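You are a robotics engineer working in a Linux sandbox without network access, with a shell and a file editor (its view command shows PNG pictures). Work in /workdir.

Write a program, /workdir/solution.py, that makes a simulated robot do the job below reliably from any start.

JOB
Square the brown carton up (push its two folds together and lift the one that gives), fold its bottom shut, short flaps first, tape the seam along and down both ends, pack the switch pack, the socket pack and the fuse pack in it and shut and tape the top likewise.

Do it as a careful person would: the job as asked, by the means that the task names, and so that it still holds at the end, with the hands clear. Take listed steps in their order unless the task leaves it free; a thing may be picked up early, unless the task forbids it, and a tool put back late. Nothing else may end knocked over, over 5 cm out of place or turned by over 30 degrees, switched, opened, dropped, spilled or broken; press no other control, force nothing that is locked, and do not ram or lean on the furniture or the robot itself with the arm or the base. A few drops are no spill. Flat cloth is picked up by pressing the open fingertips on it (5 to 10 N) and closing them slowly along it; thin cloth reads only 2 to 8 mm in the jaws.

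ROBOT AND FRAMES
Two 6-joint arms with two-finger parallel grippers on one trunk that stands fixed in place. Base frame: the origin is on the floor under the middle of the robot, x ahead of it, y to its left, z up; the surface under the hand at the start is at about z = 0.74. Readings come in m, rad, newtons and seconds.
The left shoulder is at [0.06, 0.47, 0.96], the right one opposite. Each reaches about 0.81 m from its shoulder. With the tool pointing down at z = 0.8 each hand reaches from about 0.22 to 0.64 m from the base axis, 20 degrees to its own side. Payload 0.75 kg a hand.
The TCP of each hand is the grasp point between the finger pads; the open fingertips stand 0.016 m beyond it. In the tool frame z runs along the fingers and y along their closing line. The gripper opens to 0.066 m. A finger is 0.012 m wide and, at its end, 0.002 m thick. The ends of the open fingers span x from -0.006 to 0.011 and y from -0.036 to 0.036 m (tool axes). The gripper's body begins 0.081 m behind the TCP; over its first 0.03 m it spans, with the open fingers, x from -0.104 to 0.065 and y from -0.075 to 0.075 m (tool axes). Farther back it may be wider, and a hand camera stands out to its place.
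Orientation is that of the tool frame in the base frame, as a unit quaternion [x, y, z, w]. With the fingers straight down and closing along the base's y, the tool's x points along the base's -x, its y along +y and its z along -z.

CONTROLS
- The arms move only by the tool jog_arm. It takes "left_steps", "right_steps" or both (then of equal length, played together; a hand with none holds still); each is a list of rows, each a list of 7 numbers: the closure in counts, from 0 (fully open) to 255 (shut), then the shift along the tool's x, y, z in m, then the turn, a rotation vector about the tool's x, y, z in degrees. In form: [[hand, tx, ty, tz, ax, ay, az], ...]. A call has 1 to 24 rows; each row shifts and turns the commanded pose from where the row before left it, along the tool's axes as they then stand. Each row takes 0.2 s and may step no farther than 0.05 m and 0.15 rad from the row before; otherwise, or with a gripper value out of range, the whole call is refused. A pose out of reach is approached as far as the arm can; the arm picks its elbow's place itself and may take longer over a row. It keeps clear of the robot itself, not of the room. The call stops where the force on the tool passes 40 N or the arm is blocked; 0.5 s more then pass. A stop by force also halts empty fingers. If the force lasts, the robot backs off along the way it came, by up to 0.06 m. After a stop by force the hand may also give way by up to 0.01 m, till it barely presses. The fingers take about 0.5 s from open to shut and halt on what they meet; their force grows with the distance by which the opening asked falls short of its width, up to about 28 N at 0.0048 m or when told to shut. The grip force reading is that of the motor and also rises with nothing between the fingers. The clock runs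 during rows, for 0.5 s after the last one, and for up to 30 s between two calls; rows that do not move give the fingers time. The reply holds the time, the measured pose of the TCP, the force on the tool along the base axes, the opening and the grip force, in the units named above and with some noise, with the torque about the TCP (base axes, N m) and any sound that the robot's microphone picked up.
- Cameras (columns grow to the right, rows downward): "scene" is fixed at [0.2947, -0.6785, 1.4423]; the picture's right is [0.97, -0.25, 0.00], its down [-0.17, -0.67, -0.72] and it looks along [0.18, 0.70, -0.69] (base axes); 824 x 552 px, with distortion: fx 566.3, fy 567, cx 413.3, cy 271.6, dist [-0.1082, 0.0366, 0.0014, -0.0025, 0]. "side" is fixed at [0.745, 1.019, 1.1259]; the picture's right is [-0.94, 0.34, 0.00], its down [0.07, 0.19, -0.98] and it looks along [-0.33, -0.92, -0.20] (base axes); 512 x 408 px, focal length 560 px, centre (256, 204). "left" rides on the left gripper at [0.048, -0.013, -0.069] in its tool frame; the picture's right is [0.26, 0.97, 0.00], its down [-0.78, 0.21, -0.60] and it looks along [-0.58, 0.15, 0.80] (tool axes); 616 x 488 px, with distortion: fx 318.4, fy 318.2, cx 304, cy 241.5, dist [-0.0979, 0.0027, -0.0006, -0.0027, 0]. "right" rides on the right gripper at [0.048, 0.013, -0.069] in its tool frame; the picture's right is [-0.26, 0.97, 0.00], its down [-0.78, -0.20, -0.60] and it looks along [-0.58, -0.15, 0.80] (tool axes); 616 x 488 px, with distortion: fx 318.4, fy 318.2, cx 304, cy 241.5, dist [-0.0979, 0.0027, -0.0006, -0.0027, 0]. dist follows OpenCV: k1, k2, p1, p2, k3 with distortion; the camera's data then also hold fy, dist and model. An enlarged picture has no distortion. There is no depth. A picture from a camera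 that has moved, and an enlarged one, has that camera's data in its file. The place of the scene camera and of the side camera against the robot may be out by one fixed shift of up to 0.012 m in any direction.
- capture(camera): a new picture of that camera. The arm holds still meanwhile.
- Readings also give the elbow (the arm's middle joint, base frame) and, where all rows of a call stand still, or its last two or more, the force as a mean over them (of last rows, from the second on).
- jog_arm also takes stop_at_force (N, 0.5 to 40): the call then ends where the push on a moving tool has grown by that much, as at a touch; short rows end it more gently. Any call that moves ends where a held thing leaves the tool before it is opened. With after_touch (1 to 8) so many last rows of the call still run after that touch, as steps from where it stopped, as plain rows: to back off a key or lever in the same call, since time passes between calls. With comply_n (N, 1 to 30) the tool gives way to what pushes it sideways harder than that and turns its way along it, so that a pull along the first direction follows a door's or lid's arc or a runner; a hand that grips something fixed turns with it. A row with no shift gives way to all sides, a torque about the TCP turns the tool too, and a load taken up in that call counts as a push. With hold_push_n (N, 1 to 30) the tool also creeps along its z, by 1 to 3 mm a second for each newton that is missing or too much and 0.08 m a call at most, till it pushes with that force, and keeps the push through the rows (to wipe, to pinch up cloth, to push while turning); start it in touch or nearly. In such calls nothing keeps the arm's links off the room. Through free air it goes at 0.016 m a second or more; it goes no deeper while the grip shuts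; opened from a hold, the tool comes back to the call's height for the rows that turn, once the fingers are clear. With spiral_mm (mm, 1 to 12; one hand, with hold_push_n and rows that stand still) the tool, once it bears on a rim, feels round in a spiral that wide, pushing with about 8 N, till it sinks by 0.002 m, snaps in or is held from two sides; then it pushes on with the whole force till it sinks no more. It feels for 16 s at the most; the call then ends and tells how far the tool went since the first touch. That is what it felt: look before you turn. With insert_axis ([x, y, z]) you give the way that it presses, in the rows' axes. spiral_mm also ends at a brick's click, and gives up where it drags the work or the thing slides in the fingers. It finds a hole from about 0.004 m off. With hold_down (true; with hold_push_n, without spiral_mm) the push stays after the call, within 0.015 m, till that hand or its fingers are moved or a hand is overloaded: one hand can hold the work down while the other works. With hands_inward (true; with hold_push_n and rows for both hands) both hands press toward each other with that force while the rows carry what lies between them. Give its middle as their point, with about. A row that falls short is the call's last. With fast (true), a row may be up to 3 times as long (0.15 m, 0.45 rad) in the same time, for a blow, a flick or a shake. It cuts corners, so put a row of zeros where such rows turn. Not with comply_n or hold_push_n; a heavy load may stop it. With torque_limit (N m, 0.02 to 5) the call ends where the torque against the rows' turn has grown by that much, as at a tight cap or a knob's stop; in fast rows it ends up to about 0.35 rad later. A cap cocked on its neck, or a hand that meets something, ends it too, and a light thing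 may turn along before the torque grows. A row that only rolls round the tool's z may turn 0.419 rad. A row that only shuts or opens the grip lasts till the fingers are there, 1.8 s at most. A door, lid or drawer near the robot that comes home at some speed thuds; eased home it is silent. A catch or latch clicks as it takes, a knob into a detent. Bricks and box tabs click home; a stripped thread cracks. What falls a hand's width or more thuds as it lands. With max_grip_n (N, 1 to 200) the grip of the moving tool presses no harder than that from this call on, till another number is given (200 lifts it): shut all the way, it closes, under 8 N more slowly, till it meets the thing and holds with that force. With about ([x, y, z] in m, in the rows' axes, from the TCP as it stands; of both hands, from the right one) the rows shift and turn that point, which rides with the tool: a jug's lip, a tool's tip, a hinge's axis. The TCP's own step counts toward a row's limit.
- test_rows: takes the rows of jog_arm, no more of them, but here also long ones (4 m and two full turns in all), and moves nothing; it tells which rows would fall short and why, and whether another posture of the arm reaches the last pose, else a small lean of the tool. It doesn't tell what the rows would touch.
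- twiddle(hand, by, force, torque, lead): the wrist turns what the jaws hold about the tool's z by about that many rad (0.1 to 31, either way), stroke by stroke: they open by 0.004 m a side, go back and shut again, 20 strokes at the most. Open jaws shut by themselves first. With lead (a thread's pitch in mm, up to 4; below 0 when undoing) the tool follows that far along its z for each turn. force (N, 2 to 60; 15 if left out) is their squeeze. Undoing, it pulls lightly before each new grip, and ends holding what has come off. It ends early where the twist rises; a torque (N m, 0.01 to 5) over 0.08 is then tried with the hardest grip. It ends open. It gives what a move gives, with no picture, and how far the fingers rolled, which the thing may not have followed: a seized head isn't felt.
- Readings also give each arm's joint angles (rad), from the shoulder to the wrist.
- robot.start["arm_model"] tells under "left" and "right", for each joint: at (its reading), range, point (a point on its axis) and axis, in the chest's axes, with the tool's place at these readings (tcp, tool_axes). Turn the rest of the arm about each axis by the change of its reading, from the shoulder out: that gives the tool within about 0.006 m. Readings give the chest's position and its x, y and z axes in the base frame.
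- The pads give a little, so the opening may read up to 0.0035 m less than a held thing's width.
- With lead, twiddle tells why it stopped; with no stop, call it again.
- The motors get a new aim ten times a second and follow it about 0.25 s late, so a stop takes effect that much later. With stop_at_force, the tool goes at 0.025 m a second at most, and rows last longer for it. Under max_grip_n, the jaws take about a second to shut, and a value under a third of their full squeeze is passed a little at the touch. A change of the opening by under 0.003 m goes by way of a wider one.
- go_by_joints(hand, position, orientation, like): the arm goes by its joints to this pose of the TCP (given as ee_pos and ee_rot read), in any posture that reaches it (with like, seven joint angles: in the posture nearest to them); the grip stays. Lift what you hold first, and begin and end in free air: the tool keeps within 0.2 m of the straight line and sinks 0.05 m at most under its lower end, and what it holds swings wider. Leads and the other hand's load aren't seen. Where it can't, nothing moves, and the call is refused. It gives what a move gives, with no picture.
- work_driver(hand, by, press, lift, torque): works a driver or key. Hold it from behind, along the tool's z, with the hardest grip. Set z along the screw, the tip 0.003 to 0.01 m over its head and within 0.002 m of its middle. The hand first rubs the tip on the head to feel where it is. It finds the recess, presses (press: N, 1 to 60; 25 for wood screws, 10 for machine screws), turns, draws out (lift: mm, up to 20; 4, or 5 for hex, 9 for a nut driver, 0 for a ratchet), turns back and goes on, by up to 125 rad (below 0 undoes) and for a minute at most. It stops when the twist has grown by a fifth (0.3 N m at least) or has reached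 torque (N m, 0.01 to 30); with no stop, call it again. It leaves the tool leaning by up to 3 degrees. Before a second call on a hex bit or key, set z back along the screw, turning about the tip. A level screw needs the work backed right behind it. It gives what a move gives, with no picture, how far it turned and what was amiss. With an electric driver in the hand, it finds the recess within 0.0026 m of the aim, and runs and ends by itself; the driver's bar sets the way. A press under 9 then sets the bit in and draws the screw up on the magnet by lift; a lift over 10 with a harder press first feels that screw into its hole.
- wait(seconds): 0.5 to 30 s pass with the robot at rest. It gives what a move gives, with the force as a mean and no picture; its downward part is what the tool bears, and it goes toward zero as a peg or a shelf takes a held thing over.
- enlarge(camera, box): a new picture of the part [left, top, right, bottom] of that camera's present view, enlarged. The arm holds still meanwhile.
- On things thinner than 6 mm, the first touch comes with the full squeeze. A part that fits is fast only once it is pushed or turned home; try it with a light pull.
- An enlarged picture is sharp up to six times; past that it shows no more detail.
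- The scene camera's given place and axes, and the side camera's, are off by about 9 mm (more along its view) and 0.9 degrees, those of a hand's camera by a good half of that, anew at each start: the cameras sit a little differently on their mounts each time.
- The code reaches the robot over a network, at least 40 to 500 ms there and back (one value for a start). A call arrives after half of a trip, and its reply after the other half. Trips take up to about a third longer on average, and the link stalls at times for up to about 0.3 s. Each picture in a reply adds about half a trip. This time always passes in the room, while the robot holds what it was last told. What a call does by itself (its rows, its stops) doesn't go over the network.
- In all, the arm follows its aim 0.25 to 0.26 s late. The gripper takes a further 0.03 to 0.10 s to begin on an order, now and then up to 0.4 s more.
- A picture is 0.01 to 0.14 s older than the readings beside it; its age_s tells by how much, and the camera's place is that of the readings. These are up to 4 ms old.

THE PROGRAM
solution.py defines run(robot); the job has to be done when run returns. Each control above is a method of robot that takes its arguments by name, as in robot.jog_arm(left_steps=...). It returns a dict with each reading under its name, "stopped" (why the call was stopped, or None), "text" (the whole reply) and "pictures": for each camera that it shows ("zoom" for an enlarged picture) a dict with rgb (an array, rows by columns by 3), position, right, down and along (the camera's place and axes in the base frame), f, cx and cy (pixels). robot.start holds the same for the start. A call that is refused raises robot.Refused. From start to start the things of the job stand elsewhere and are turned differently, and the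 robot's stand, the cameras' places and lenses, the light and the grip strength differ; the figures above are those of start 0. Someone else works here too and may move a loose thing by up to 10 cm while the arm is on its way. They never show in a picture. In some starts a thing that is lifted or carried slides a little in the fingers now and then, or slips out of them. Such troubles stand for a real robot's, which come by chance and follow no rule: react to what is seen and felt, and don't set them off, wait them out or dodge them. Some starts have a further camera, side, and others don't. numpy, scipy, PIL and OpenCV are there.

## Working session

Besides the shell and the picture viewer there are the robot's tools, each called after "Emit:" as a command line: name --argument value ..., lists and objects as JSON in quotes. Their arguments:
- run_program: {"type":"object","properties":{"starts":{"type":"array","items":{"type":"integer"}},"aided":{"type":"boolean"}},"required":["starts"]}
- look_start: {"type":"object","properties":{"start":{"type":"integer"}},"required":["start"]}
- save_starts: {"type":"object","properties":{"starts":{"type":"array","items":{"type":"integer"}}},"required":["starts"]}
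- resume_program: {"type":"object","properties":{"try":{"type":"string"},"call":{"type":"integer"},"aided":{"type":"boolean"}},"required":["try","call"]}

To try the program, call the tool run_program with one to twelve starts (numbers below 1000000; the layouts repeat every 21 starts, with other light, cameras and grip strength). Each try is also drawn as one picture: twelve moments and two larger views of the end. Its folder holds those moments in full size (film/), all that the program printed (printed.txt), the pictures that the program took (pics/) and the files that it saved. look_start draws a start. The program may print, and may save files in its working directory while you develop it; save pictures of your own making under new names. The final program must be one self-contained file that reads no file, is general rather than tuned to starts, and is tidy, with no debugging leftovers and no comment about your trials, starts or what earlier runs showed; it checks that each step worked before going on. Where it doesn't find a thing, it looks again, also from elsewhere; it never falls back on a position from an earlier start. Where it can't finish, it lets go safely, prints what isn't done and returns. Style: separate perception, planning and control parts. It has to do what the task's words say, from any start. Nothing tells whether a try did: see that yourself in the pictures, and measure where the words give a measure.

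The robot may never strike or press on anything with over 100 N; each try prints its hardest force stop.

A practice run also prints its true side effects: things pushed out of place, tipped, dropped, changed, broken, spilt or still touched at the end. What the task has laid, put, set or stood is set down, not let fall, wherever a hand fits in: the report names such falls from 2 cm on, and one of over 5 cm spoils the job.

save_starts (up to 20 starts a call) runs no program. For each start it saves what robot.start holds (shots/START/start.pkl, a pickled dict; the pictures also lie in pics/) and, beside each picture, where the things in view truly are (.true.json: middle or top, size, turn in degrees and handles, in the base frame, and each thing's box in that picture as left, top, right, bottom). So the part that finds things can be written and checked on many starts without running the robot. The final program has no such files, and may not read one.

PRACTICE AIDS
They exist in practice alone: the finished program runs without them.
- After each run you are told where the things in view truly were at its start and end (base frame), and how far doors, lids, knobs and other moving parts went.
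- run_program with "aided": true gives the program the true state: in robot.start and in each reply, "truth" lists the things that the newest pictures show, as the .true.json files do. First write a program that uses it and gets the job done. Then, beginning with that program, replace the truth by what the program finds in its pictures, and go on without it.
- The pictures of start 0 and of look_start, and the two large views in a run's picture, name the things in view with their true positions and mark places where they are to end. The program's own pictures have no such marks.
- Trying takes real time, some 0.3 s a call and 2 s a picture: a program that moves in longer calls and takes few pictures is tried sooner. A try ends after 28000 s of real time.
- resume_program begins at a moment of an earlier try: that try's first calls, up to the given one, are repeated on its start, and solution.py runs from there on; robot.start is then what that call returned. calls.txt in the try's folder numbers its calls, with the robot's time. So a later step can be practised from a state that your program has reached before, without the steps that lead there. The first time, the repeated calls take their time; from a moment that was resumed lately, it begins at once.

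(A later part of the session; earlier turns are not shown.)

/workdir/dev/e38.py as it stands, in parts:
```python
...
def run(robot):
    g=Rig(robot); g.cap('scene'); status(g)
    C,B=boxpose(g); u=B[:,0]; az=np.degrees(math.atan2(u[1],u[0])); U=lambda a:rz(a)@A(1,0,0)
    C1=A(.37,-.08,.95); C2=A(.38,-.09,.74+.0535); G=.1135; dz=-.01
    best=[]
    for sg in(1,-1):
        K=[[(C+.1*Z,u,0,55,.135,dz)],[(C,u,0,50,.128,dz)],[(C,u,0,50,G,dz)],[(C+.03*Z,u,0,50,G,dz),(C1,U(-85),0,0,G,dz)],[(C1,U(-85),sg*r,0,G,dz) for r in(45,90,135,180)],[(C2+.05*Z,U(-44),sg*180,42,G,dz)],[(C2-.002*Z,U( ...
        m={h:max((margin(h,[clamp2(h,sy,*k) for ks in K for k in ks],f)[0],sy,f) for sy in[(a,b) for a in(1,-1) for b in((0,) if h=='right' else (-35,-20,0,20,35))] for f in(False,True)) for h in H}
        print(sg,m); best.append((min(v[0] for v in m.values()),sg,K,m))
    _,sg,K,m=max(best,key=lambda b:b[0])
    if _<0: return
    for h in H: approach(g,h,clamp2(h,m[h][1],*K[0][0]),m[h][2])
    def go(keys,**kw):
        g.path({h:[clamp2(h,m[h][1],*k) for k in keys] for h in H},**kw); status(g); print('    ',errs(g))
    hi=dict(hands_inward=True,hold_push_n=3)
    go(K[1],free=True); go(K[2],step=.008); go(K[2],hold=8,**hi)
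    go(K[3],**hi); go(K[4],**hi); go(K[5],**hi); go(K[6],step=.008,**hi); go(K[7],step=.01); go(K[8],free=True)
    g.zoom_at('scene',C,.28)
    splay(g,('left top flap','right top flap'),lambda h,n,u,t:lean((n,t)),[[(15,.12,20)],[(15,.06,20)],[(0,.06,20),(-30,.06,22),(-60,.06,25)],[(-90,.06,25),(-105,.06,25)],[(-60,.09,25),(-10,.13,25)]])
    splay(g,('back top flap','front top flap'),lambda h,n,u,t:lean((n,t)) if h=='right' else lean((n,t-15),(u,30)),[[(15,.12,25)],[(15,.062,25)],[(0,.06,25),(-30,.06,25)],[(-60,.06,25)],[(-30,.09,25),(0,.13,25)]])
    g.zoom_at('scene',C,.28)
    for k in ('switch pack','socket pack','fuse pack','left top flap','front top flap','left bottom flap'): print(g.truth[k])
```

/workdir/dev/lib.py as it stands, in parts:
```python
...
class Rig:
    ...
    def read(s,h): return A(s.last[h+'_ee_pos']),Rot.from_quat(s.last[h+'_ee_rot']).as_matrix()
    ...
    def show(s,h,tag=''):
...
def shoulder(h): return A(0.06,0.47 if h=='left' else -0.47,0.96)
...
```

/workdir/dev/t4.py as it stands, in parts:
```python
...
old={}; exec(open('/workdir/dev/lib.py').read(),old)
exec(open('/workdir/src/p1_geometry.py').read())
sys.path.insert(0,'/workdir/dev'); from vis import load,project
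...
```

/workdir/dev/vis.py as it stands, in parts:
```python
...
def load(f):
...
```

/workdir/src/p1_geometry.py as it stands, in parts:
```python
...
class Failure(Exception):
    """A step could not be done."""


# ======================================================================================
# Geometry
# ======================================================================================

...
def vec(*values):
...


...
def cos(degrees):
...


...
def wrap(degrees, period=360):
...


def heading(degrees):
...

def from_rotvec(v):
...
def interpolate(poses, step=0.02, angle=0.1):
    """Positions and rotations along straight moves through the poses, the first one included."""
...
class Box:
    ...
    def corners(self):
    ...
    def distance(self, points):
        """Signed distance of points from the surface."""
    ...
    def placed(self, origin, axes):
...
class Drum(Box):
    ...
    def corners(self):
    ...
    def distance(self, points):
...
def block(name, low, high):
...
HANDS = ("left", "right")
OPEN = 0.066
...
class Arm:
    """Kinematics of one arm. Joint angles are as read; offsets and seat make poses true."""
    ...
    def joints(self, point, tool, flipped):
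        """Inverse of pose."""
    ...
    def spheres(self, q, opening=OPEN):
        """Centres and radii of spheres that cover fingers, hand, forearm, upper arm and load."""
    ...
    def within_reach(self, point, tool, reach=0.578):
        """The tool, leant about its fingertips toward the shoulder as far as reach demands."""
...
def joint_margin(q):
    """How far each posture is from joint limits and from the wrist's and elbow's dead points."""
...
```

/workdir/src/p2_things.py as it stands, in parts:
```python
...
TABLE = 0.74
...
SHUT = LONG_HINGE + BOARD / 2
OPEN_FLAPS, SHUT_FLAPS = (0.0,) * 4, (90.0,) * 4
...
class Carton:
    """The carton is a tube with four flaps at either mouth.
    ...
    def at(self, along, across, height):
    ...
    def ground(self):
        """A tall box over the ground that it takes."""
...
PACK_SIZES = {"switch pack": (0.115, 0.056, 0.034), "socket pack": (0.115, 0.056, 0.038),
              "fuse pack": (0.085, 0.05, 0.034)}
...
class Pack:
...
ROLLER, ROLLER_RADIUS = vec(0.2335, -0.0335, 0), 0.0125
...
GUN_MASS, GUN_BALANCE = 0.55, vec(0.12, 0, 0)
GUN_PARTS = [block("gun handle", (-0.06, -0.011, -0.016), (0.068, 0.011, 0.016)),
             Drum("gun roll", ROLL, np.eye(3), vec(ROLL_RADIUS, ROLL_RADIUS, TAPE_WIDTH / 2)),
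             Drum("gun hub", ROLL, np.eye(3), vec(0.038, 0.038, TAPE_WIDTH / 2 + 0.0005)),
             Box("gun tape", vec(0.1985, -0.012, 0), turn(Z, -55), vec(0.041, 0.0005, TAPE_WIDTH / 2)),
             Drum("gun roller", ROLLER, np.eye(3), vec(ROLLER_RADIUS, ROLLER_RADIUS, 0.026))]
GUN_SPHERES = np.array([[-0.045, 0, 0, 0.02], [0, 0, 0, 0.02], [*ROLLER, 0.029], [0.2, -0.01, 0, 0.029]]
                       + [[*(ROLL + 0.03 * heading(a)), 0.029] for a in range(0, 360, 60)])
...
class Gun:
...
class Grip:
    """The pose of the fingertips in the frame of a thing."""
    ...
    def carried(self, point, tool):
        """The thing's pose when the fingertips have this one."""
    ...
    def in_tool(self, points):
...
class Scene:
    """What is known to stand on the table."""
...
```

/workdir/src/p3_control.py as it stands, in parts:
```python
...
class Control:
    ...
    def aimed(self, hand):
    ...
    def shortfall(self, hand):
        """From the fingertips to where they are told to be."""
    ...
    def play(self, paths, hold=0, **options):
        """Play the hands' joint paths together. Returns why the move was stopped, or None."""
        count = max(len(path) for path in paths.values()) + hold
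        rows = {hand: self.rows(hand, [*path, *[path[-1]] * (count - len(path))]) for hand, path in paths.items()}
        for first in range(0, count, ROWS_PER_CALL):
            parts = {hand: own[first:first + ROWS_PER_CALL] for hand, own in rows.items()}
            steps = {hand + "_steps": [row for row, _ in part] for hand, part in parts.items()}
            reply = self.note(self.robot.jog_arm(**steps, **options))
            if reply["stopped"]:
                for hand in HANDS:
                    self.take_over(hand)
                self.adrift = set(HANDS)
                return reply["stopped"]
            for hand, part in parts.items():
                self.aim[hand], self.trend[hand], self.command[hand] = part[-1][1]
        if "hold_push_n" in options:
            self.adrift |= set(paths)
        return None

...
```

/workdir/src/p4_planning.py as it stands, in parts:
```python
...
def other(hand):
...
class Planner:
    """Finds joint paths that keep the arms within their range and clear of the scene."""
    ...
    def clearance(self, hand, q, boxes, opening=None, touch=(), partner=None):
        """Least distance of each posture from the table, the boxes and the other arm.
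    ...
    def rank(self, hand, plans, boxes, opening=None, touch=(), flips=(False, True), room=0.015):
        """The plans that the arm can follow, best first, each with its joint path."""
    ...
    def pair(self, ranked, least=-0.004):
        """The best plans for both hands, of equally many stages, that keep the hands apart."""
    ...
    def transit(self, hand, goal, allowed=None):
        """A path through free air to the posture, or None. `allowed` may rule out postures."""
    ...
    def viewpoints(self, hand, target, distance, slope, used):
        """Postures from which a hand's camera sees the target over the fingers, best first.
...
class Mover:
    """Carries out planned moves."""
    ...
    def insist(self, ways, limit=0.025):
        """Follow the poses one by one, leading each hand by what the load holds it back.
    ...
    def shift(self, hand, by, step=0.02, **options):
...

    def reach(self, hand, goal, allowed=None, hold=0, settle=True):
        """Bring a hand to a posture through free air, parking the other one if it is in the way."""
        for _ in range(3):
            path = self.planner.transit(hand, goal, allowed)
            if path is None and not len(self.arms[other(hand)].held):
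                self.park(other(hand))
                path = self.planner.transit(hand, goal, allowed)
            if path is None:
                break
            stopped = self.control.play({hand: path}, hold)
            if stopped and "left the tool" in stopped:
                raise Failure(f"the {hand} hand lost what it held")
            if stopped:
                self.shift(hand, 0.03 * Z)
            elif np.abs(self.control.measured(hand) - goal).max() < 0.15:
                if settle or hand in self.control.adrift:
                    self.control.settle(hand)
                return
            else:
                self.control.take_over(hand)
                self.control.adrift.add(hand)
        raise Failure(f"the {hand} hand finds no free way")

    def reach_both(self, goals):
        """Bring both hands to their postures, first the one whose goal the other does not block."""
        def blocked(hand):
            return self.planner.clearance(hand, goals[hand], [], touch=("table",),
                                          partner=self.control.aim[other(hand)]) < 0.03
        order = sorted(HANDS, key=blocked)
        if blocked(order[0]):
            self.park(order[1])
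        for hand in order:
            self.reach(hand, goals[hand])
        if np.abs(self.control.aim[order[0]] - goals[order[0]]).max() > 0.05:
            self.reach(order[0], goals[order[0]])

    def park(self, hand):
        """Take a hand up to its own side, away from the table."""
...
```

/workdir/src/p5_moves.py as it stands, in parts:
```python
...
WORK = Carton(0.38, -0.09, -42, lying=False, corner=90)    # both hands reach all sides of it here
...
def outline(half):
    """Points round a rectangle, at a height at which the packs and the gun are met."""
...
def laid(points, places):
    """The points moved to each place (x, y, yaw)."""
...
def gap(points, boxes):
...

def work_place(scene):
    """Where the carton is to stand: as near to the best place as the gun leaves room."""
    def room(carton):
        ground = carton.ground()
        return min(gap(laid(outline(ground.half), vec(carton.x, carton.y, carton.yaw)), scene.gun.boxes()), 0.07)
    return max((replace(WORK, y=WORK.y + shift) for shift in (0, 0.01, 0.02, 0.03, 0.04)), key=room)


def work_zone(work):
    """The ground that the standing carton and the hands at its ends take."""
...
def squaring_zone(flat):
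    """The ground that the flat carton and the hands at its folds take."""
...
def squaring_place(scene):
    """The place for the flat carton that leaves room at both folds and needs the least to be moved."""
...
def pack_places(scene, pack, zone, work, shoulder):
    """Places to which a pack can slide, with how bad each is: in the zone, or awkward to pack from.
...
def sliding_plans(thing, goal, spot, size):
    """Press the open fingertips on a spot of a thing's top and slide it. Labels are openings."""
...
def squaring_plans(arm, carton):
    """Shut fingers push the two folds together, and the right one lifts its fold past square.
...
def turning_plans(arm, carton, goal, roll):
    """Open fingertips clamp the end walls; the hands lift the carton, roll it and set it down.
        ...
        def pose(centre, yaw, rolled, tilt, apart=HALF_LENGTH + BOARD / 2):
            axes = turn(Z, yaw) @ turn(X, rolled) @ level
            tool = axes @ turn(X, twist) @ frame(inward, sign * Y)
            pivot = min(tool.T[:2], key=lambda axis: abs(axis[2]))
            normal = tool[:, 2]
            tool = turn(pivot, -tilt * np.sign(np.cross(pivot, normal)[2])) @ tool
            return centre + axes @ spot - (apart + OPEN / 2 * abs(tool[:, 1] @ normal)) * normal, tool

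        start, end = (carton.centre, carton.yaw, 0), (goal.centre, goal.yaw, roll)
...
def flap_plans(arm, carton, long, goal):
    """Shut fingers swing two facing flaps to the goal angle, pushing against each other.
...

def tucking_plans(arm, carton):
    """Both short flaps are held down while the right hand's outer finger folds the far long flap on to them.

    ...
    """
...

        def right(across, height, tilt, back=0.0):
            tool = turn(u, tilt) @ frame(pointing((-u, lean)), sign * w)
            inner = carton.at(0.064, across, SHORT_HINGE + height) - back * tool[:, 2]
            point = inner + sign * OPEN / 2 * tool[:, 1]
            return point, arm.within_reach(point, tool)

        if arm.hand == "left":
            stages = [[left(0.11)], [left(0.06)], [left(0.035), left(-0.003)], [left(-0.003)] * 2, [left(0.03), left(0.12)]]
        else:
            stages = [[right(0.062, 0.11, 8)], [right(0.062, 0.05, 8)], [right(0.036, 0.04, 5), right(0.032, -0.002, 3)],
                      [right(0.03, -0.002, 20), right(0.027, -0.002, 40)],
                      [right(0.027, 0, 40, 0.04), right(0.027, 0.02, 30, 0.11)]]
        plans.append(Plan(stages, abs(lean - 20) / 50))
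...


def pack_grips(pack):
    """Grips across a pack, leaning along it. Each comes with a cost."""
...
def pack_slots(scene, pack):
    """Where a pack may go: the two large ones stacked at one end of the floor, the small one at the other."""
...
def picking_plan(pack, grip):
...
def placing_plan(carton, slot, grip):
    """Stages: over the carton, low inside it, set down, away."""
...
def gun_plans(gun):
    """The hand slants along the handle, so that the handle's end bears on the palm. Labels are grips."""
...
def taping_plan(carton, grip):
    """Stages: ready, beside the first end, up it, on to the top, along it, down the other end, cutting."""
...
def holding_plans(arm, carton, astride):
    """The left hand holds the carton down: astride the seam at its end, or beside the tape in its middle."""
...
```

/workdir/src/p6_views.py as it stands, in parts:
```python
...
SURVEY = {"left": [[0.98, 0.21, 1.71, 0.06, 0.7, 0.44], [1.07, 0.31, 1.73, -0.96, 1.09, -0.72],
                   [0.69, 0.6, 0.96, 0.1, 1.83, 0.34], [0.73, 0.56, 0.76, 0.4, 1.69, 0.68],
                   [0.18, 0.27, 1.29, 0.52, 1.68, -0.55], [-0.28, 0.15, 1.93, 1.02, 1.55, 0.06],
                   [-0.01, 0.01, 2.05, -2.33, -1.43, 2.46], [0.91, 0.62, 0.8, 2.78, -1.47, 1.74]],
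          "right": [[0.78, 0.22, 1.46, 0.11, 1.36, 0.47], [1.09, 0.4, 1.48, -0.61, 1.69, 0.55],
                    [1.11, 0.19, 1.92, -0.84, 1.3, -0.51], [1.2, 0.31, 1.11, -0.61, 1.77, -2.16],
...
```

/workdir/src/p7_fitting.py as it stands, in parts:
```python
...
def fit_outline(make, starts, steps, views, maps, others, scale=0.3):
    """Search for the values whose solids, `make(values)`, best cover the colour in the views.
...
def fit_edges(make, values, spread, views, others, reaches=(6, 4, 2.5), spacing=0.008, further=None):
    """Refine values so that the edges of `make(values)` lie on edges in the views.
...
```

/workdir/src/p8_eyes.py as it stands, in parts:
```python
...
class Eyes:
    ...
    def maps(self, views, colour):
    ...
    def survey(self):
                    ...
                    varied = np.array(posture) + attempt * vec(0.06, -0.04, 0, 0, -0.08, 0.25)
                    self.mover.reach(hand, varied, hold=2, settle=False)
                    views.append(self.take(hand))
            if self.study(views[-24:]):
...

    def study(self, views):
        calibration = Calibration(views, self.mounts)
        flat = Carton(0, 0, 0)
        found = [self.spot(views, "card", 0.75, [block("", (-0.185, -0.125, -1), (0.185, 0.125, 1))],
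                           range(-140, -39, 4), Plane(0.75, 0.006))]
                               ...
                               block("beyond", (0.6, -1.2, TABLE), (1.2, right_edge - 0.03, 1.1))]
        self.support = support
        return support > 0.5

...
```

```bash
cd /workdir/src; python3 - <<'E'
f='p5_moves.py'; s=open(f).read()
s=s.replace('''def tucking_plans(arm, carton):''','''TUCKING_OPENINGS = (OPEN, OPEN, 0.054, 0.042)


def tucking_plans(arm, carton):''')
s=s.replace('''        def right(across, height, tilt, back=0.0):''','''        def right(across, height, tilt, opening=OPEN, back=0.0):''')
s=s.replace('''inner + sign * OPEN / 2 * tool[:, 1]''','''inner + sign * opening / 2 * tool[:, 1]''')
s=s.replace('''[left(-0.003)] * 2,''','''[left(-0.003)] * 4,''')
s=s.replace('''right(0.032, -0.002, 3)],
                      [right(0.03, -0.002, 20), right(0.027, -0.002, 40)],
                      [right(0.027, 0, 40, 0.04), right(0.027, 0.02, 30, 0.11)]]''','''right(0.032, -0.016, 3)],
                      [right(0.03, -0.016, *own) for own in zip((20, 40, 40, 40), TUCKING_OPENINGS)],
                      [right(0.025, -0.005, 40, back=0.045), right(0.025, 0.02, 30, back=0.11)]]''')
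open(f,'w').write(s)
f='p8_eyes.py'; s=open(f).read()
s=s.replace("        flat = Carton(0, 0, 0)\n","").replace("        self.support = support\n","")
s+='''
    def look(self, hands, target, distance, slope, earlier=()):
        """New views of the target, one from each of the hands, from other places than the earlier ones."""
        used = [view.position for view in earlier]
        for hand in hands:
            self.control.opening[hand] = OPEN
        for hand in sorted(hands, key=lambda own: np.linalg.norm(self.control.aimed(own)[0] - target)):
            for posture in self.planner.viewpoints(hand, target, distance, slope, used)[:60:20]:
                if self.mover.try_reach(hand, posture, hold=2):
                    arm = self.control.arms[hand]
                    used.append(arm.pose(posture, at=arm.camera[0])[0])
                    break
        return [self.take(hand) for hand in hands]

    def fit(self, make, starts, steps, spread, views, colour, without):
        """The values under which `make(values)` agrees with the views, and how well it does, from 0 to 1."""
        others = self.scene.boxes(without=(*without, "leaflet", "beyond"))
        values, cover = fit_outline(make, starts, steps, views, self.maps(views, colour), others)
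        values, support = fit_edges(make, values, spread, views, others)
        return values, min(cover, support)

    def find_carton(self, expected, likely=(), hands=HANDS, views=()):
        """Measure the carton's place, corner and upper flaps. It may also be as one of the `likely` ones."""
        count = 4 if expected.lying else 8

        def carton(values):
            upper = expected.upper if expected.lying else tuple(values[4:])
            return replace(expected, x=values[0], y=values[1], yaw=values[2], upper=upper,
                           corner=float(np.clip(values[3], 2, 140)))

        self.scene.carton, views = expected, list(views)
        for attempt in range(3):
            while len(views) < 2 * (attempt + 1):
                views += self.look(hands, expected.centre + 0.03 * Z, 0.37 + 0.03 * attempt, 50, views)
            starts = [vec(own.x, own.y, own.yaw, own.corner, *own.upper)[:count] for own in (expected, *likely)]
            if attempt:
                starts += [starts[0] + np.r_[0.07 * heading(way)[:2], [0] * (count - 2)] for way in range(0, 360, 60)]
            values, quality = self.fit(lambda trial: carton(trial).boxes(), starts,
                                       vec(0.003, 0.003, 1.5, 2, 4, 4, 4, 4)[:count],
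                                       vec(0.01, 0.01, 4, 5, 10, 10, 10, 10)[:count], views, "carton", ("carton",))
            if quality > 0.5:
                self.scene.carton = carton(values)
                return self.scene.carton
        raise Failure("the carton is not seen as it should be")

    def find_lying(self, expected, colour, without, hand, distance):
        """Measure where a pack or the gun lies, from afar as well if it is not at its place."""
        def thing(values):
            return replace(expected, x=values[0], y=values[1], yaw=values[2])

        views, guess = [], expected
        for attempt in range(5):
            views += self.look([hand], guess.centre, distance + 0.12 * (attempt % 2), 65, views)
            own = [box.placed(-Z * expected.centre[2], np.eye(3)) for box in thing((0, 0, 0)).boxes()]
            height = max(box.corners()[:, 2].max() for box in expected.boxes()) - 0.003
            score, *place = self.spot(views, colour, height, own[:3:2], range(-180, 180, 6))
            starts = [vec(guess.x, guess.y, guess.yaw), vec(*place)]
            values, quality = self.fit(lambda trial: thing(trial).boxes(), starts, vec(0.002, 0.002, 1.5),
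                                       vec(0.01, 0.01, 4), views, colour, without)
            if quality > 0.5:
                return thing(values)
            guess = thing(place) if score > 0.25 else expected
        raise Failure(f"the {without[0]} is not found")

    def find_pack(self, expected, hand="left"):
        self.scene.packs[expected.name] = expected
        self.scene.packs[expected.name] = self.find_lying(expected, expected.name, (expected.name,), hand, 0.24)
        return self.scene.packs[expected.name]

    def find_gun(self):
        self.scene.gun = self.find_lying(self.scene.gun, "gun", ("gun",), "right", 0.3)
        return self.scene.gun

    def find_held(self, hand, grip, boxes, colour, views):
        """Measure how a thing sits in a hand, from the other hand's views. None if they do not show it."""
        point, tool = self.control.pose(hand)

        def seated(values):
            axes = grip.axes @ from_rotvec(np.radians(values[3:]))
            return Grip(grip.point + grip.axes @ values[:3], axes)

        def make(values):
            pose = seated(values).carried(point, tool)
            return [box.placed(*pose) for box in boxes]

        spread = vec(0.006, 0.003, 0.006, 2, 5, 2)
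        values, quality = self.fit(make, [np.zeros(6)], spread / 3, spread, views, colour, ())
        return seated(values) if quality > 0.45 else None
'''
open(f,'w').write(s)
f='p4_planning.py'; s=open(f).read()
old=s[s.index('    def reach(self, hand, goal'):s.index('    def reach_both')]
new='''    def try_reach(self, hand, goal, allowed=None, hold=0):
        """Bring a hand to a posture through free air. Returns whether it got there."""
        for _ in range(3):
            path = self.planner.transit(hand, goal, allowed)
            if path is None:
                break
            stopped = self.control.play({hand: path}, hold)
            if stopped and "left the tool" in stopped:
                if len(self.arms[hand].held):
                    raise Slip(f"the {hand} hand lost what it held")
            elif stopped:
                self.shift(hand, 0.03 * Z)
            elif np.abs(self.control.measured(hand) - goal).max() < 0.15:
                return True
            else:
                self.control.take_over(hand)
                self.control.adrift.add(hand)
        return False

    def reach(self, hand, goal, allowed=None):
        """Put a hand exactly into a posture, parking the other one if it is in the way."""
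        if not self.try_reach(hand, goal, allowed):
            if not len(self.arms[other(hand)].held):
                self.park(other(hand))
            if not self.try_reach(hand, goal, allowed):
                raise Failure(f"the {hand} hand finds no free way")
        self.control.settle(hand)

'''
s=s.replace(old,new)
open(f,'w').write(s)
f='p1_geometry.py'; s=open(f).read()
s=s.replace('''    """A step could not be done."""
''','''    """A step could not be done."""


class Slip(Failure):
    """A thing has left the hand that carried it."""
''')
open(f,'w').write(s)
f='p8_eyes.py'; s=open(f).read()
s=s.replace('''                    self.mover.reach(hand, varied, hold=2, settle=False)
                    views.append(self.take(hand))''','''                    if self.mover.try_reach(hand, varied, hold=2):
                        views.append(self.take(hand))''')
open(f,'w').write(s)
E
cat > p9_job.py <<'E'


# ======================================================================================
# The job
# ======================================================================================

CLAMP = {"hands_inward": True, "hold_push_n": 3}
CREASING = 8                                     # seconds that a crease is held for it to set


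def stage(plans, index, shifts=None):
    """The poses of one stage for each hand."""
    return {hand: [(point + (shifts or {}).get(hand, 0), tool) for point, tool in plan.stages[index]]
            for hand, plan in plans.items()}


class Job:
    """The steps of the job. Each looks before it acts, checks its result and tries again if need be."""

    def __init__(self, robot):
        self.scene, self.control = Scene(), Control(robot)
        self.arms, self.planner = self.control.arms, Planner(self.control, self.scene)
        self.mover = Mover(self.control, self.planner)
        self.eyes = Eyes(self.control, self.mover, self.scene)
        self.work = WORK
        self.set_down = None                     # lays down what a hand holds, if one does

    def steps(self):
        return [("look the table over", self.eyes.survey),
                ("square the carton up", self.square),
                ("stand the carton bottom up", lambda: self.turn_over(-90)),
                ("fold the bottom shut", self.fold_bottom),
                ("tape the bottom", self.tape),
                ("stand the carton on its bottom", lambda: self.turn_over(180)),
                ("open the top flaps wide", self.splay),
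                *[(f"pack the {name}", lambda name=name: self.pack(name)) for name in PACK_SIZES],
                ("fold the top shut", self.fold_top),
                ("tape the top", self.tape)]

    # ---------------------------------------------------------------- shared parts

    def best(self, hand, plans, without=(), touch=(), opening=OPEN, least=-0.004):
        """The best of the plans that leave room, or None."""
        ranked = self.planner.rank(hand, plans, self.scene.boxes(without), opening, touch)
        return next((plan for plan in ranked if plan.room > least), None)

    def both(self, make, without, touch, openings, least=-0.004):
        """The best plans for the two hands together."""
        self.control.opening.update(zip(HANDS, openings))
        boxes = self.scene.boxes(without)
        return self.planner.pair({hand: self.planner.rank(hand, make(self.arms[hand]), boxes, touch=touch)
                                  for hand in HANDS}, least)

    def begin(self, plans):
        self.mover.reach_both({hand: plan.path[0] for hand, plan in plans.items()})

    def begin_alone(self, hand, plan, allowed=None):
        """Bring a hand to the start of its plan, with the other one out of the plan's way."""
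        partner = self.control.aim[other(hand)]
        if self.planner.clearance(hand, plan.path, [], touch=("table",), partner=partner).min() < 0.02:
            self.mover.park(other(hand))
        self.mover.reach(hand, plan.path[0], allowed)

    # ---------------------------------------------------------------- making room

    def slide(self, hand, plan):
        self.control.opening[hand] = plan.label
        self.begin_alone(hand, plan)
        plans, press = {hand: plan}, {hand: -0.006 * Z}
        self.mover.follow(stage(plans, 1, press), 0.01)
        self.mover.follow(stage(plans, 2, press), 0.01)
        self.mover.insist(stage(plans, 2, press), 0.012)
        self.control.take_over(hand)
        self.mover.shift(hand, 0.07 * Z, 0.015)

    def slide_pack(self, name, zone):
        """Slide a pack to a better place, as far as one hand can."""
        pack = self.scene.packs[name]
        places, badness = pack_places(self.scene, pack, zone, self.work, self.arms["left"].shoulder)
        moves = places - places[0]
        cost = badness + 0.1 * np.linalg.norm(moves[:, :2], axis=1) + np.abs(moves[:, 2]) / 9000
        cost[~moves.any(1) | (badness > badness[0] - 0.003) & (badness > 0)] = np.inf
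        options = []
        for hand, limit in itertools.product(HANDS, (0.72, 0.68, 0.64, 0.6)):
            reach = np.linalg.norm(places[:, :2] - self.arms[hand].shoulder[:2], axis=1)
            for most in (90, 30, 0):
                own = np.where((reach < limit) & (np.abs(moves[:, 2]) <= most), cost, np.inf)
                if reach[0] < 0.75 and np.isfinite(own.min()):
                    options.append((own.min(), own.argmin(), hand))
        for _, index, hand in sorted(set(options)):
            plans = sliding_plans(places[0], places[index], pack.size[2] * Z, pack.size)
            plan = self.best(hand, plans, touch=(name,))
            if plan is not None:
                self.slide(hand, plan)
                self.eyes.find_pack(Pack(name, *places[index], pack.size), hand)
                return True
        return False

    def clear(self, zone):
        """Slide the packs out of a zone."""
        for _ in range(8):
            inside = [pack for pack in self.scene.packs.values() if pack_gap(pack, zone) < 0]
            if not any(self.slide_pack(pack.name, zone) for pack in inside):
                return

    def make_room(self):
        """Slide the packs and the flat carton till the hands have room at both folds."""
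        for _ in range(4):
            flat, goal = self.scene.carton, squaring_place(self.scene)
            halfway = replace(flat, x=(flat.x + goal.x) / 2, y=(flat.y + goal.y) / 2)
            self.clear(squaring_zone(goal) + [halfway.ground()] + work_zone(self.work))
            if np.linalg.norm(goal.centre - flat.centre) < 0.005:
                return
            plans = sliding_plans((flat.x, flat.y, flat.yaw), (goal.x, goal.y, goal.yaw), vec(-0.04, 0, 0.008), (1, 1))
            options = [(plan, hand) for hand in HANDS if (plan := self.best(hand, plans, touch=("carton", "table")))]
            if not options:
                return
            plan, hand = max(options, key=lambda option: option[0].score)
            self.slide(hand, plan)
            self.eyes.find_carton(goal, [flat])

    # ---------------------------------------------------------------- squaring and turning

    def square(self):
        self.work = work_place(self.scene)
        for lower in (0, 0.0015, -0.0015, 0.003, 0):
            if self.scene.carton.corner < 10:
                self.make_room()
            before = self.scene.carton
            self.push_folds(lower)
            carton = self.eyes.find_carton(with_corner(before, 92, 0.02), [before, with_corner(before, 55)])
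            if abs(carton.corner - 90) < 9:
                return
        raise Failure("the carton does not stay square")

    def push_folds(self, lower):
        control, mover, carton = self.control, self.mover, self.scene.carton
        plans = self.both(lambda arm: squaring_plans(arm, carton), ("carton",), ("table",), (0, 0), -0.012)
        self.begin(plans)
        mover.follow(stage(plans, 1, {hand: 0.012 * Z for hand in HANDS}), 0.015)
        feeling = {"left": -0.01 * Z, "right": -0.015 * Z} if carton.corner < 10 else {"left": -0.01 * Z}
        mover.follow(stage(plans, 1, feeling), 0.005)
        shifts = {hand: (control.pose(hand)[0][2] - TABLE - 0.0016 - lower * (hand == "right")) * Z for hand in feeling}
        mover.follow(stage(plans, 1, shifts), 0.005)
        if not mover.follow(stage(plans, 2, shifts), 0.005):
            mover.follow(stage(plans, 3, shifts), 0.006)
        mover.follow({"left": [(control.aimed("left")[0] + 0.1 * Z - 0.04 * carton.axes[:, 0], control.aimed("left")[1])]})
        for _ in range(6):
            if control.shortfall("right")[2] < -0.005 or mover.shift("right", -0.008 * Z, 0.004):
                break
        control.wait(CREASING)
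        mover.shift("right", 0.13 * Z + 0.06 * carton.axes[:, 0], 0.01)

    def turn_over(self, roll):
        """Roll the carton about its length between both hands and set it down at the work place."""
        for _ in range(3):
            self.clear(work_zone(self.work))
            carton = self.scene.carton
            flaps = (carton.lower, carton.upper) if roll == 180 else (carton.upper, carton.lower)
            goal = replace(self.work, upper=flaps[0], lower=flaps[1], corner=90 if roll == 180 else carton.corner)
            self.carry(carton, goal, {roll, -roll} if roll == 180 else {roll})
            carton = self.eyes.find_carton(goal)
            if np.linalg.norm(carton.centre - goal.centre) < 0.025 and abs(carton.yaw - goal.yaw) < 8:
                return
            roll = 0

    def carry(self, carton, goal, rolls):
        options = []
        for roll in rolls:
            try:
                options.append(self.both(lambda arm: turning_plans(arm, carton, goal, roll), ("carton",), (),
                                         (OPEN, OPEN), -0.008))
            except Failure:
                continue
        if not options:
            raise Failure("the hands cannot turn the carton over")
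        plans, follow = max(options, key=lambda both: sum(plan.score for plan in both.values())), self.mover.follow
        self.begin(plans)
        follow(stage(plans, 1))
        follow(stage(plans, 2), 0.008)
        follow(stage(plans, 2), hold=8, **CLAMP)
        follow(stage(plans, 3), 0.025, **CLAMP)
        follow(stage(plans, 4), 0.008, **CLAMP)
        self.scene.carton = goal
        follow(stage(plans, 5), 0.01)
        follow(stage(plans, 6))

    # ---------------------------------------------------------------- flaps

    def swing(self, long, goal, rest, hold=CREASING):
        """Swing the short or the long flaps to an angle and see where they come to rest."""
        carton, sides = self.scene.carton, (2, 3) if long else (0, 1)
        plans = self.both(lambda arm: flap_plans(arm, carton, long, goal), [f"carton upper flap {k}" for k in sides],
                          ("carton", *PACK_SIZES), (0, 0), -0.012)
        self.begin(plans)
        self.mover.follow(stage(plans, 1), 0.012)
        if long:
            through = self.mover.insist(stage(plans, 2))
        else:
            through = not self.mover.follow(stage(plans, 2), 0.01)
        if through:
            self.control.wait(hold)
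        self.mover.follow(stage(plans, 3 if through else 1), 0.015)
        if not through:
            self.mover.follow(stage(plans, 0), 0.015)
        upper = [rest if k in sides else max(angle, 86) if long and goal > 0 else angle
                 for k, angle in enumerate(carton.upper)]
        return self.eyes.find_carton(replace(carton, upper=tuple(upper)), [carton]).upper

    def fold_bottom(self):
        for _ in range(4):
            flaps = self.swing(False, 158, 88)
            if min(flaps[:2]) > 76 and min(self.swing(True, 94, 53, 5)[2:]) > 40:
                return
        raise Failure("the bottom flaps do not stay folded")

    def splay(self):
        for long, goal, rest, enough in ((False, -105, -60, -45), (True, -58, -32, -20)):
            for _ in range(2):
                if max(self.swing(long, goal, rest, 6)[2 * long:2 * long + 2]) < enough:
                    break

    def fold_top(self):
        """The packs keep the short flaps from being creased, so they are held till a long one lies on them."""
        for _ in range(4):
            if min(self.scene.carton.upper[:2]) < 50:
                self.swing(False, 104, 60)
            if min(self.scene.carton.upper[:2]) < 76:
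                self.tuck()
            if min(self.scene.carton.upper[:2]) >= 76 and min(self.swing(True, 94, 53, 5)[2:]) > 35:
                return
        raise Failure("the top flaps do not stay folded")

    def tuck(self):
        carton, follow = self.scene.carton, self.mover.follow
        plans = self.both(lambda arm: tucking_plans(arm, carton), [f"carton upper flap {k}" for k in (0, 1, 3)],
                          ("carton", *PACK_SIZES), (0, OPEN), -0.015)
        self.begin(plans)
        follow(stage(plans, 1), 0.012)
        follow(stage(plans, 2), 0.006)
        for pose, opening in zip(plans["right"].stages[3], TUCKING_OPENINGS):
            self.control.opening["right"] = opening
            follow({"right": [pose]}, 0.005)
        self.control.wait(CREASING)
        self.control.opening["right"] = OPEN
        follow(stage(plans, 4), 0.012)
        self.eyes.find_carton(replace(carton, upper=(86, 86, carton.upper[2], 35)), [carton])

    # ---------------------------------------------------------------- packing

    def packing_plans(self, pack):
        """The best grip for which the left hand can both pick the pack up and put it in, with its plan."""
        best, slots = None, pack_slots(self.scene, pack)
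        for grip, cost in pack_grips(pack):
            pick = self.best("left", [picking_plan(pack, grip)], touch=(pack.name, "table"), least=0)
            place = pick and self.placing(pack, slots, grip)
            if place and (best is None or pick.score + place.score - cost > best[0]):
                best = pick.score + place.score - cost, grip, pick
        return best and best[1:]

    def placing(self, pack, slots, grip):
        plans = [placing_plan(self.scene.carton, slot, grip) for slot in slots]
        return self.best("left", plans, (pack.name, "carton upper flap 0"), (*PACK_SIZES, "table", "carton lower"),
                         pack.size[1], -0.006)

    def pack(self, name):
        for _ in range(8):
            pack = self.eyes.find_pack(self.scene.packs[name], nearer_hand(self.arms, self.scene.packs[name].centre))
            if is_inside(self.scene.carton, pack):
                return
            found = self.packing_plans(pack)
            if found is None:
                if not self.slide_pack(name, []):
                    break
                continue
            try:
                self.put_in(pack, *found)
            except Slip:
                self.release("left")
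        raise Failure(f"the {name} is not in the carton")

    def take_up(self, hand, plan, width, force):
        """Shut the hand on a thing. Returns whether it has it; if not, the hand has gone up again."""
        self.control.grip(hand, 0, max_grip_n=force)
        if abs(self.control.width(hand) - width) < 0.005:
            return True
        self.control.grip(hand, OPEN)
        self.mover.follow({hand: plan.stages[0]})
        return False

    def release(self, hand):
        self.arms[hand].held, self.arms[hand].load, self.set_down = np.zeros((0, 4)), (0.0, np.zeros(3)), None
        self.control.grip(hand, OPEN)

    def check_hold(self, hand, width):
        if abs(self.control.width(hand) - width) > 0.008:
            raise Slip(f"the {hand} hand lost what it held")

    def lay_back(self, hand, plan, index, allowed=None):
        """Put what the hand holds back where the plan's stage of that index took it."""
        self.begin_alone(hand, replace(plan, path=plan.path[::-1]), allowed)
        (point, tool), = plan.stages[index]
        self.mover.follow({hand: [(point + 0.025 * Z, tool)]}, 0.015)
        self.mover.follow({hand: [(point, tool)]}, 0.005)
        self.release(hand)
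        self.mover.follow({hand: plan.stages[0]}, 0.015)

    def put_in(self, pack, grip, pick):
        control, mover, scene, eyes = self.control, self.mover, self.scene, self.eyes
        control.opening["left"] = OPEN
        self.begin_alone("left", pick)
        mover.follow({"left": pick.stages[1]}, 0.008)
        if not self.take_up("left", pick, pack.size[1], 200):
            return
        self.arms["left"].held, self.set_down = grip.spheres(pack.spheres()), lambda: self.lay_back("left", pick, 1)
        del scene.packs[pack.name]
        try:
            mover.follow({"left": pick.stages[2]}, 0.01)
            self.check_hold("left", pack.size[1])
            place = self.placing(pack, pack_slots(scene, pack), grip)
            self.begin_alone("left", place)
            self.check_hold("left", pack.size[1])
            views = eyes.look(["right"], scene.carton.at(0, 0, 0.1), 0.33, 35)
            body = [Box(pack.name, np.zeros(3), np.eye(3), np.array(pack.size) / 2)]
            grip = eyes.find_held("left", grip, body, pack.name, views) or grip
            eyes.find_carton(scene.carton, hands=["right"], views=views)
            slot = min(pack_slots(scene, pack), key=lambda own: abs(wrap(own.yaw - place.label.yaw)))
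            place, pack = placing_plan(scene.carton, slot, grip), slot
            mover.follow({"left": place.stages[0] + place.stages[1]}, 0.008)
            mover.follow({"left": place.stages[2]}, 0.004)
        finally:
            scene.packs[pack.name] = pack
        self.release("left")
        mover.follow({"left": place.stages[3]}, 0.012)

    # ---------------------------------------------------------------- taping

    def tape(self):
        for _ in range(3):
            try:
                grip = self.take_gun()
                taped = self.lay_tape(grip)
                self.set_down()
            except Slip:
                self.release("right")
                continue
            if taped:
                self.eyes.find_carton(replace(self.scene.carton, upper=SHUT_FLAPS))
                return
        raise Failure("the tape does not run over the whole seam")

    def level(self, grip):
        """Tells whether the gun never hangs with its upper side down on a path, which it would slip from."""
        return lambda path: (self.arms["right"].pose(path)[1] @ grip.axes.T)[:, 2, 2].min() > -0.25

    def take_gun(self):
        for _ in range(4):
            gun = self.eyes.find_gun()
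            plan = self.best("right", gun_plans(gun), ("gun handle",), ("table",), least=-0.012)
            if plan is None:
                break
            self.control.opening["right"] = OPEN
            self.begin_alone("right", plan)
            self.mover.follow({"right": plan.stages[1]})
            self.mover.follow({"right": plan.stages[2]}, 0.008)
            if self.take_up("right", plan, 0.022, 200):
                def put_back():
                    self.lay_back("right", plan, 2, self.level(grip))
                    self.scene.gun = gun

                grip, arm = plan.label, self.arms["right"]
                arm.held, arm.load = grip.spheres(GUN_SPHERES), (GUN_MASS, grip.in_tool(GUN_BALANCE))
                self.scene.gun, self.set_down = None, put_back
                self.mover.follow({"right": plan.stages[3]}, 0.012)
                return grip
        raise Failure("the tape gun cannot be picked up")

    def hold_carton(self, astride):
        """The left hand presses on the shut flaps. Returns the way by which it leaves again."""
        self.control.opening["left"] = OPEN if astride else 0
        plan = self.best("left", holding_plans(self.arms["left"], self.scene.carton, astride), ("carton upper",),
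                         ("carton", *PACK_SIZES), least=-0.03)
        if plan is None:
            raise Failure("the left hand cannot hold the carton")
        self.mover.reach("left", plan.path[0])
        self.mover.follow({"left": plan.stages[1]}, 0.012)
        return {"left": plan.stages[2]}

    def roll(self, poses, grip, step):
        """Roll the gun through the poses, keeping the roller on the seam. Returns the rips heard."""
        carton, control = self.scene.carton, self.control
        across, heard = carton.axes[:, 1], len(control.sounds)
        for point, tool in poses:
            self.mover.follow({"right": [(point + self.lead * across, tool)]}, step)
            self.check_hold("right", 0.022)
            centre, axes = grip.carried(*control.pose("right"))
            self.lead = np.clip(self.lead - 0.6 * (centre + axes @ ROLLER - carton.centre) @ across, -0.015, 0.015)
        return control.sounds[heard:].count("rip")

    def lay_tape(self, grip):
        """One strip: up one end, along the seam and down the other end. Returns whether all of it took."""
        scene, eyes = self.scene, self.eyes
        plan = self.best("right", [taping_plan(scene.carton, grip)], ("carton", *PACK_SIZES), ("table",), 0.022, -0.02)
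        if plan is None:
            raise Failure("the gun cannot reach the seam")
        self.begin_alone("right", plan, self.level(grip))
        self.check_hold("right", 0.022)
        views = []
        for slope in (35, 55):
            views += eyes.look(["left"], scene.carton.at(0.09, 0, SHUT + 0.04), 0.36, slope, views)
        grip = eyes.find_held("right", grip, GUN_PARTS, "gun", views) or grip
        carton = eyes.find_carton(scene.carton, hands=["left"], views=views)
        stages, self.lead = taping_plan(carton, grip).stages, 0.0
        leave = self.hold_carton(astride=True)
        self.roll(stages[1] * 2, grip, 0.015)
        first = self.roll(stages[2], grip, 0.0035)
        top = self.roll(stages[3], grip, 0.003)
        scene.carton = replace(carton, upper=SHUT_FLAPS)
        self.mover.follow(leave, 0.012)
        self.mover.park("left")
        top += self.roll(stages[4], grip, 0.004)
        leave = self.hold_carton(astride=False)
        last = self.roll(stages[5], grip, 0.003)
        heard = len(self.control.sounds)
        self.roll(stages[6], grip, 0.005)
        self.mover.follow(leave, 0.012)
        self.mover.park("left")
        return first >= 2 and last >= 2 and first + top + last >= 13 and "snap" in self.control.sounds[heard:]

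    # ---------------------------------------------------------------- ending

    def withdraw(self):
        """Lay down what is held and take both hands clear."""
        try:
            if self.set_down is not None:
                self.set_down()
        finally:
            for hand in HANDS:
                self.mover.park(hand)


def run(robot):
    job = Job(robot)
    steps = job.steps()
    try:
        while steps:
            steps[0][1]()
            steps.pop(0)
    except (Failure, robot.Refused) as trouble:
        print(f"Stopped: {trouble}. Not done: {'; '.join(name for name, _ in steps)}.")
    try:
        job.withdraw()
    except (Failure, robot.Refused) as trouble:
        print(f"The hands could not be cleared: {trouble}.")
E
python3 - <<'E'
f='/workdir/src/p5_moves.py'; s=open(f).read()
s=s.replace('''def work_place(scene):''','''def pack_gap(pack, boxes):
    return gap(laid(outline(np.array(pack.size) / 2), vec(pack.x, pack.y, pack.yaw)), boxes)


def is_inside(carton, pack):
    return carton.ground().distance(pack.centre) < -0.02


def nearer_hand(arms, point):
    """The hand that is to look at a point: the left one, unless it lies well to the right."""
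    left, right = (np.linalg.norm(arms[hand].shoulder - point) for hand in HANDS)
    return "left" if left < right + 0.1 else "right"


def with_corner(carton, corner, slid=0.0):
    """The lying carton opened to another angle, its left fold having slid by so much."""
    x, y, _ = carton.centre + (0.075 * (cos(corner) - cos(carton.corner)) + slid) * carton.axes[:, 0]
    return replace(carton, x=x, y=y, corner=corner)


def work_place(scene):''')
open(f,'w').write(s)
E
cat > /workdir/dev/mock.py <<'E'
# dry run of the planning on a layout, with a perfect robot and perfect eyes
exec(open('/workdir/dev/off.py').read())
import json,traceback
class FakeRobot:
    class Refused(Exception): pass
    start={}
def layout(n):
    T={}
    for f in glob.glob(f'/workdir/shots/{n}/pics/*.true.json'):
        for x in json.load(open(f))['things']: T[x['name']]=x
    c=T['brown carton']; cc=np.array(c['centre'])+.075*heading(c['yaw'])
    packs={k:Pack(k,*T[k]['centre'][:2],T[k]['yaw'],s) for k,s in PACK_SIZES.items()}
    rng=np.random.default_rng(n); C=Carton(cc[0],cc[1],c['yaw'])
    if 'red tape gun' in T and 'handles' in T['red tape gun']: g=T['red tape gun']; G=Gun(*g['handles'][0][:2],g['yaw'])
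    else:
        while True:
            G=Gun(rng.uniform(.33,.5),rng.uniform(-.52,-.33),rng.uniform(-12,20))
            if gap(laid(outline(C.ground().half),vec(C.x,C.y,C.yaw)),G.boxes())>.02: break
    left=max(p.boxes()[0].corners()[:,1].max() for p in packs.values()); left=max(left+.015,.18)
    far=max(p.boxes()[0].corners()[:,0].max() for p in packs.values())+.03
    return C,G,packs,np.array([[.21,left],[.21,left-.8],[far,left-.8],[far,left]]),far
LOG=[]
class MControl(Control):
    def __init__(s,robot):
        s.robot=robot; s.arms={h:Arm(h) for h in HANDS}; s.sounds=[]; s.opening={h:OPEN for h in HANDS}; s.adrift=set(); s.calls=0; s.nrows=0; s.w={}
        s.aim={'left':vec(.881,.166,1.454,0,1.545,.878),'right':vec(1.052,.244,1.229,0,1.688,1.045)}; s.worst=1
    def measured(s,h): return s.aim[h]
    def take_over(s,h): pass
    def settle(s,h): pass
    def wait(s,t): s.nrows+=5*t
    def width(s,h): return .022 if h=='right' else .053
    def play(s,paths,hold=0,**o):
        n=max(len(p) for p in paths.values())+hold; s.calls+=-(-n//24); s.nrows+=n+3
        for h,p in paths.items():
            p=np.array(p)
            if len(p)>2 and (np.abs(np.diff(p,axis=0)).max(1)==0).sum()>0 and len(paths)==1: print('   !! held still',h,[f.name for f in traceback.extract_stack()[-5:-1]])
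            s.aim[h]=p[-1]
        s.sounds+=['rip','snap'] if len(s.arms['right'].held) else []
class MEyes(Eyes):
    def __init__(s,control,mover,scene):
        s.control,s.mover,s.planner,s.scene=control,mover,mover.planner,scene; s.pics=0
        s.mounts=pickle.load(open('/workdir/runs/057_start19/survey.pkl','rb'))[1]
        for h in HANDS: control.arms[h].camera=s.mounts[h]
    def survey(s):
        S=s.scene; S.carton,S.gun,S.packs,S.table,far=layout(N); S.fixtures=[block('leaflet',(max(far,.68),-.3,TABLE),(1,.1,1.05))]
        for h in HANDS: s.control.aim[h]=np.array(SURVEY[h][-1])
        s.mover.park('left')
    def take(s,h):
        s.pics+=1; a=s.control.arms[h]; v=type('V',(),{})(); v.position=a.pose(s.control.aim[h],at=a.camera[0])[0]; return v
    def spot(s,*a): return (1,0,0,0)
    def fit(s,make,starts,*a): return starts[0],1
if __name__=='__main__':
    Control,Eyes=MControl,MEyes
    def spy(cls,name,show):
        f=getattr(cls,name)
        def g(s,*a,**k):
            r=f(s,*a,**k); t=show(s,r,*a)
            if t: print('   ',t)
            return r
        setattr(cls,name,g)
    V='-v' in sys.argv
    spy(Job,'slide',lambda s,r,h,p:'slide %s %s -> %s op %.3f'%(h,p.stages[1][0][0],p.stages[2][0][0],p.label))
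    spy(Planner,'pair',lambda s,r,*a:(V or min(p.room for p in r.values())<0 or min(joint_margin(p.path).min() for p in r.values())<.06) and ' '.join('%s room %.3f margin %.2f cost %.2f'%(h[0],p.room,joint_margin(p.path).min(),p.cost) for h,p in r.items())+' '+sys._getframe(3).f_code.co_name)
    spy(Mover,'try_reach',lambda s,r,h,*a:not r and 'no way '+h+' '+sys._getframe(2).f_code.co_name+' '+sys._getframe(3).f_code.co_name)
    spy(Job,'begin_alone',lambda s,r,h,p,*a:(V or p.room<0 or joint_margin(p.path).min()<.04) and '%s room %.3f margin %.2f %s'%(h[0],p.room,joint_margin(p.path).min(),sys._getframe(2).f_code.co_name))
    for N in [int(a) for a in sys.argv[1:] if a.isdigit()]:
        job=Job(FakeRobot); t0=time.time(); print('== layout',N)
        try:
            for name,f in job.steps():
                t=time.time(); f()
                if V: print(name,'%.0fs'%(time.time()-t),job.control.calls,job.eyes.pics)
            job.withdraw(); print('ok %.0fs calls %d pics %d robot %.0fs'%(time.time()-t0,job.control.calls,job.eyes.pics,job.control.nrows/5))
        except Failure as e: print('FAILED',name,e,[f.name for f in traceback.extract_tb(e.__traceback__)])
E
cd /workdir; OMP_NUM_THREADS=1 python3 dev/mock.py 19 -v
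```

```text
== layout 19
look the table over 0s 2 0
    r room 0.078 margin 0.56 slide
    slide right [ 0.365 -0.124  0.748] -> [ 0.355 -0.124  0.748] op 0.066
    l room 0.018 margin 0.30 cost 0.00 r room 0.015 margin 0.57 cost 0.00 push_folds
square the carton up 2s 29 4
FAILED stand the carton bottom up the hands cannot turn the carton over ['<module>', '<lambda>', 'turn_over', 'carry']
```

```bash
cd /workdir; cat > dev/dbg.py <<'E'
__name__='x'
exec(open('/workdir/dev/mock.py').read())
Control,Eyes=MControl,MEyes
def upto(n,k):
    global N; N=n; job=Job(FakeRobot)
    for name,f in job.steps()[:k]: f()
    return job
def why(job,h,plans,without=(),touch=(),opening=OPEN,n=6):
    arm=job.arms[h]; out=[]; boxes=job.scene.boxes(without)
    for i,p in enumerate(plans):
        P,T=interpolate([x for s in p.stages for x in s])
        for fl in (False,True):
            q=arm.joints(P,T,fl); m=joint_margin(q); k=m.argmin(); jump=np.nanmax(np.abs(np.diff(q,axis=0)),initial=0)
            g=[(job.planner.clearance(h,q,[b] if b else [],opening,touch).min(),b.name if b else 'table') for b in [None]+boxes]; g=min(g,key=lambda x:x[0])
            kk=job.planner.clearance(h,q,boxes,opening,touch).argmin()
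            out.append((min(m.min(),.6-jump),i,fl,k,len(q),q[k],g,kk))
    out.sort(key=lambda o:-o[0])
    for o in out[:n]: print(h,'m %.2f'%o[0],o[1:5],o[5],'gap %.3f'%o[6][0],o[6][1],o[7])
E
cat > /tmp/a.py <<'E'
exec(open('/workdir/dev/dbg.py').read())
j=upto(19,2); c=j.scene.carton; print(c)
for h in HANDS: why(j,h,turning_plans(j.arms[h],c,j.work,-90),('carton',))
E
OMP_NUM_THREADS=1 python3 /tmp/a.py
```

```text
Carton(x=np.float64(0.3539121228587201), y=np.float64(-0.10640434094324033), yaw=np.float64(-87.0), lying=True, corner=92.0, upper=(0.0, 0.0, 0.0, 0.0), lower=(0.0, 0.0, 0.0, 0.0))
left m 0.26 (0, True, np.int64(52), 56) [ 1.311  0.17   2.034  1.723 -0.465 -1.378] gap 0.029 platform 48
left m 0.26 (2, True, np.int64(52), 56) [ 1.311  0.17   2.034  1.723 -0.465 -1.378] gap 0.029 platform 48
left m 0.26 (4, True, np.int64(54), 58) [ 1.311  0.17   2.034  1.723 -0.465 -1.378] gap 0.029 platform 50
left m -0.05 (1, True, np.int64(42), 57) [ 1.159  0.261  2.022  1.17  -0.236 -0.957] gap 0.049 switch pack 7
left m -0.05 (3, True, np.int64(42), 57) [ 1.159  0.261  2.022  1.17  -0.236 -0.957] gap 0.051 platform 49
left m -0.05 (5, True, np.int64(44), 59) [ 1.159  0.261  2.022  1.17  -0.236 -0.957] gap 0.051 platform 51
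right m -1.00 (0, False, np.int64(55), 57) [0.301   nan   nan   nan   nan   nan] gap 0.027 leaflet 49
right m -1.00 (1, False, np.int64(57), 58) [0.351   nan   nan   nan   nan   nan] gap 0.035 gun handle 7
right m -1.00 (2, False, np.int64(55), 57) [0.301   nan   nan   nan   nan   nan] gap 0.027 leaflet 49
right m -1.00 (3, False, np.int64(57), 58) [0.351   nan   nan   nan   nan   nan] gap 0.045 gun handle 7
right m -1.00 (4, False, np.int64(56), 58) [0.301   nan   nan   nan   nan   nan] gap 0.027 leaflet 50
right m -1.00 (5, False, np.int64(58), 59) [0.351   nan   nan   nan   nan   nan] gap 0.047 leaflet 51
```

```bash
cd /workdir; python3 - <<'E'
f='/workdir/src/p5_moves.py'; s=open(f).read()
s=s.replace('''            return centre + axes @ spot - (apart + OPEN / 2 * abs(tool[:, 1] @ normal)) * normal, tool
''','''            point = centre + axes @ spot - (apart + OPEN / 2 * abs(tool[:, 1] @ normal)) * normal
            return point, arm.within_reach(point, tool) if apart > 0.12 else tool
''')
open(f,'w').write(s)
E
OMP_NUM_THREADS=1 python3 dev/mock.py 19 -v
```

```text
== layout 19
look the table over 0s 2 0
    r room 0.078 margin 0.56 slide
    slide right [ 0.365 -0.124  0.748] -> [ 0.355 -0.124  0.748] op 0.066
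    l room 0.018 margin 0.30 cost 0.00 r room 0.015 margin 0.57 cost 0.00 push_folds
square the carton up 3s 29 4
    l room 0.029 margin 0.37 cost 0.10 r room 0.035 margin 0.24 cost 0.10 carry
stand the carton bottom up 0s 42 6
FAILED fold the bottom shut the hands cannot both reach their places ['<module>', 'fold_bottom', 'swing', 'both', 'g', 'pair']
```

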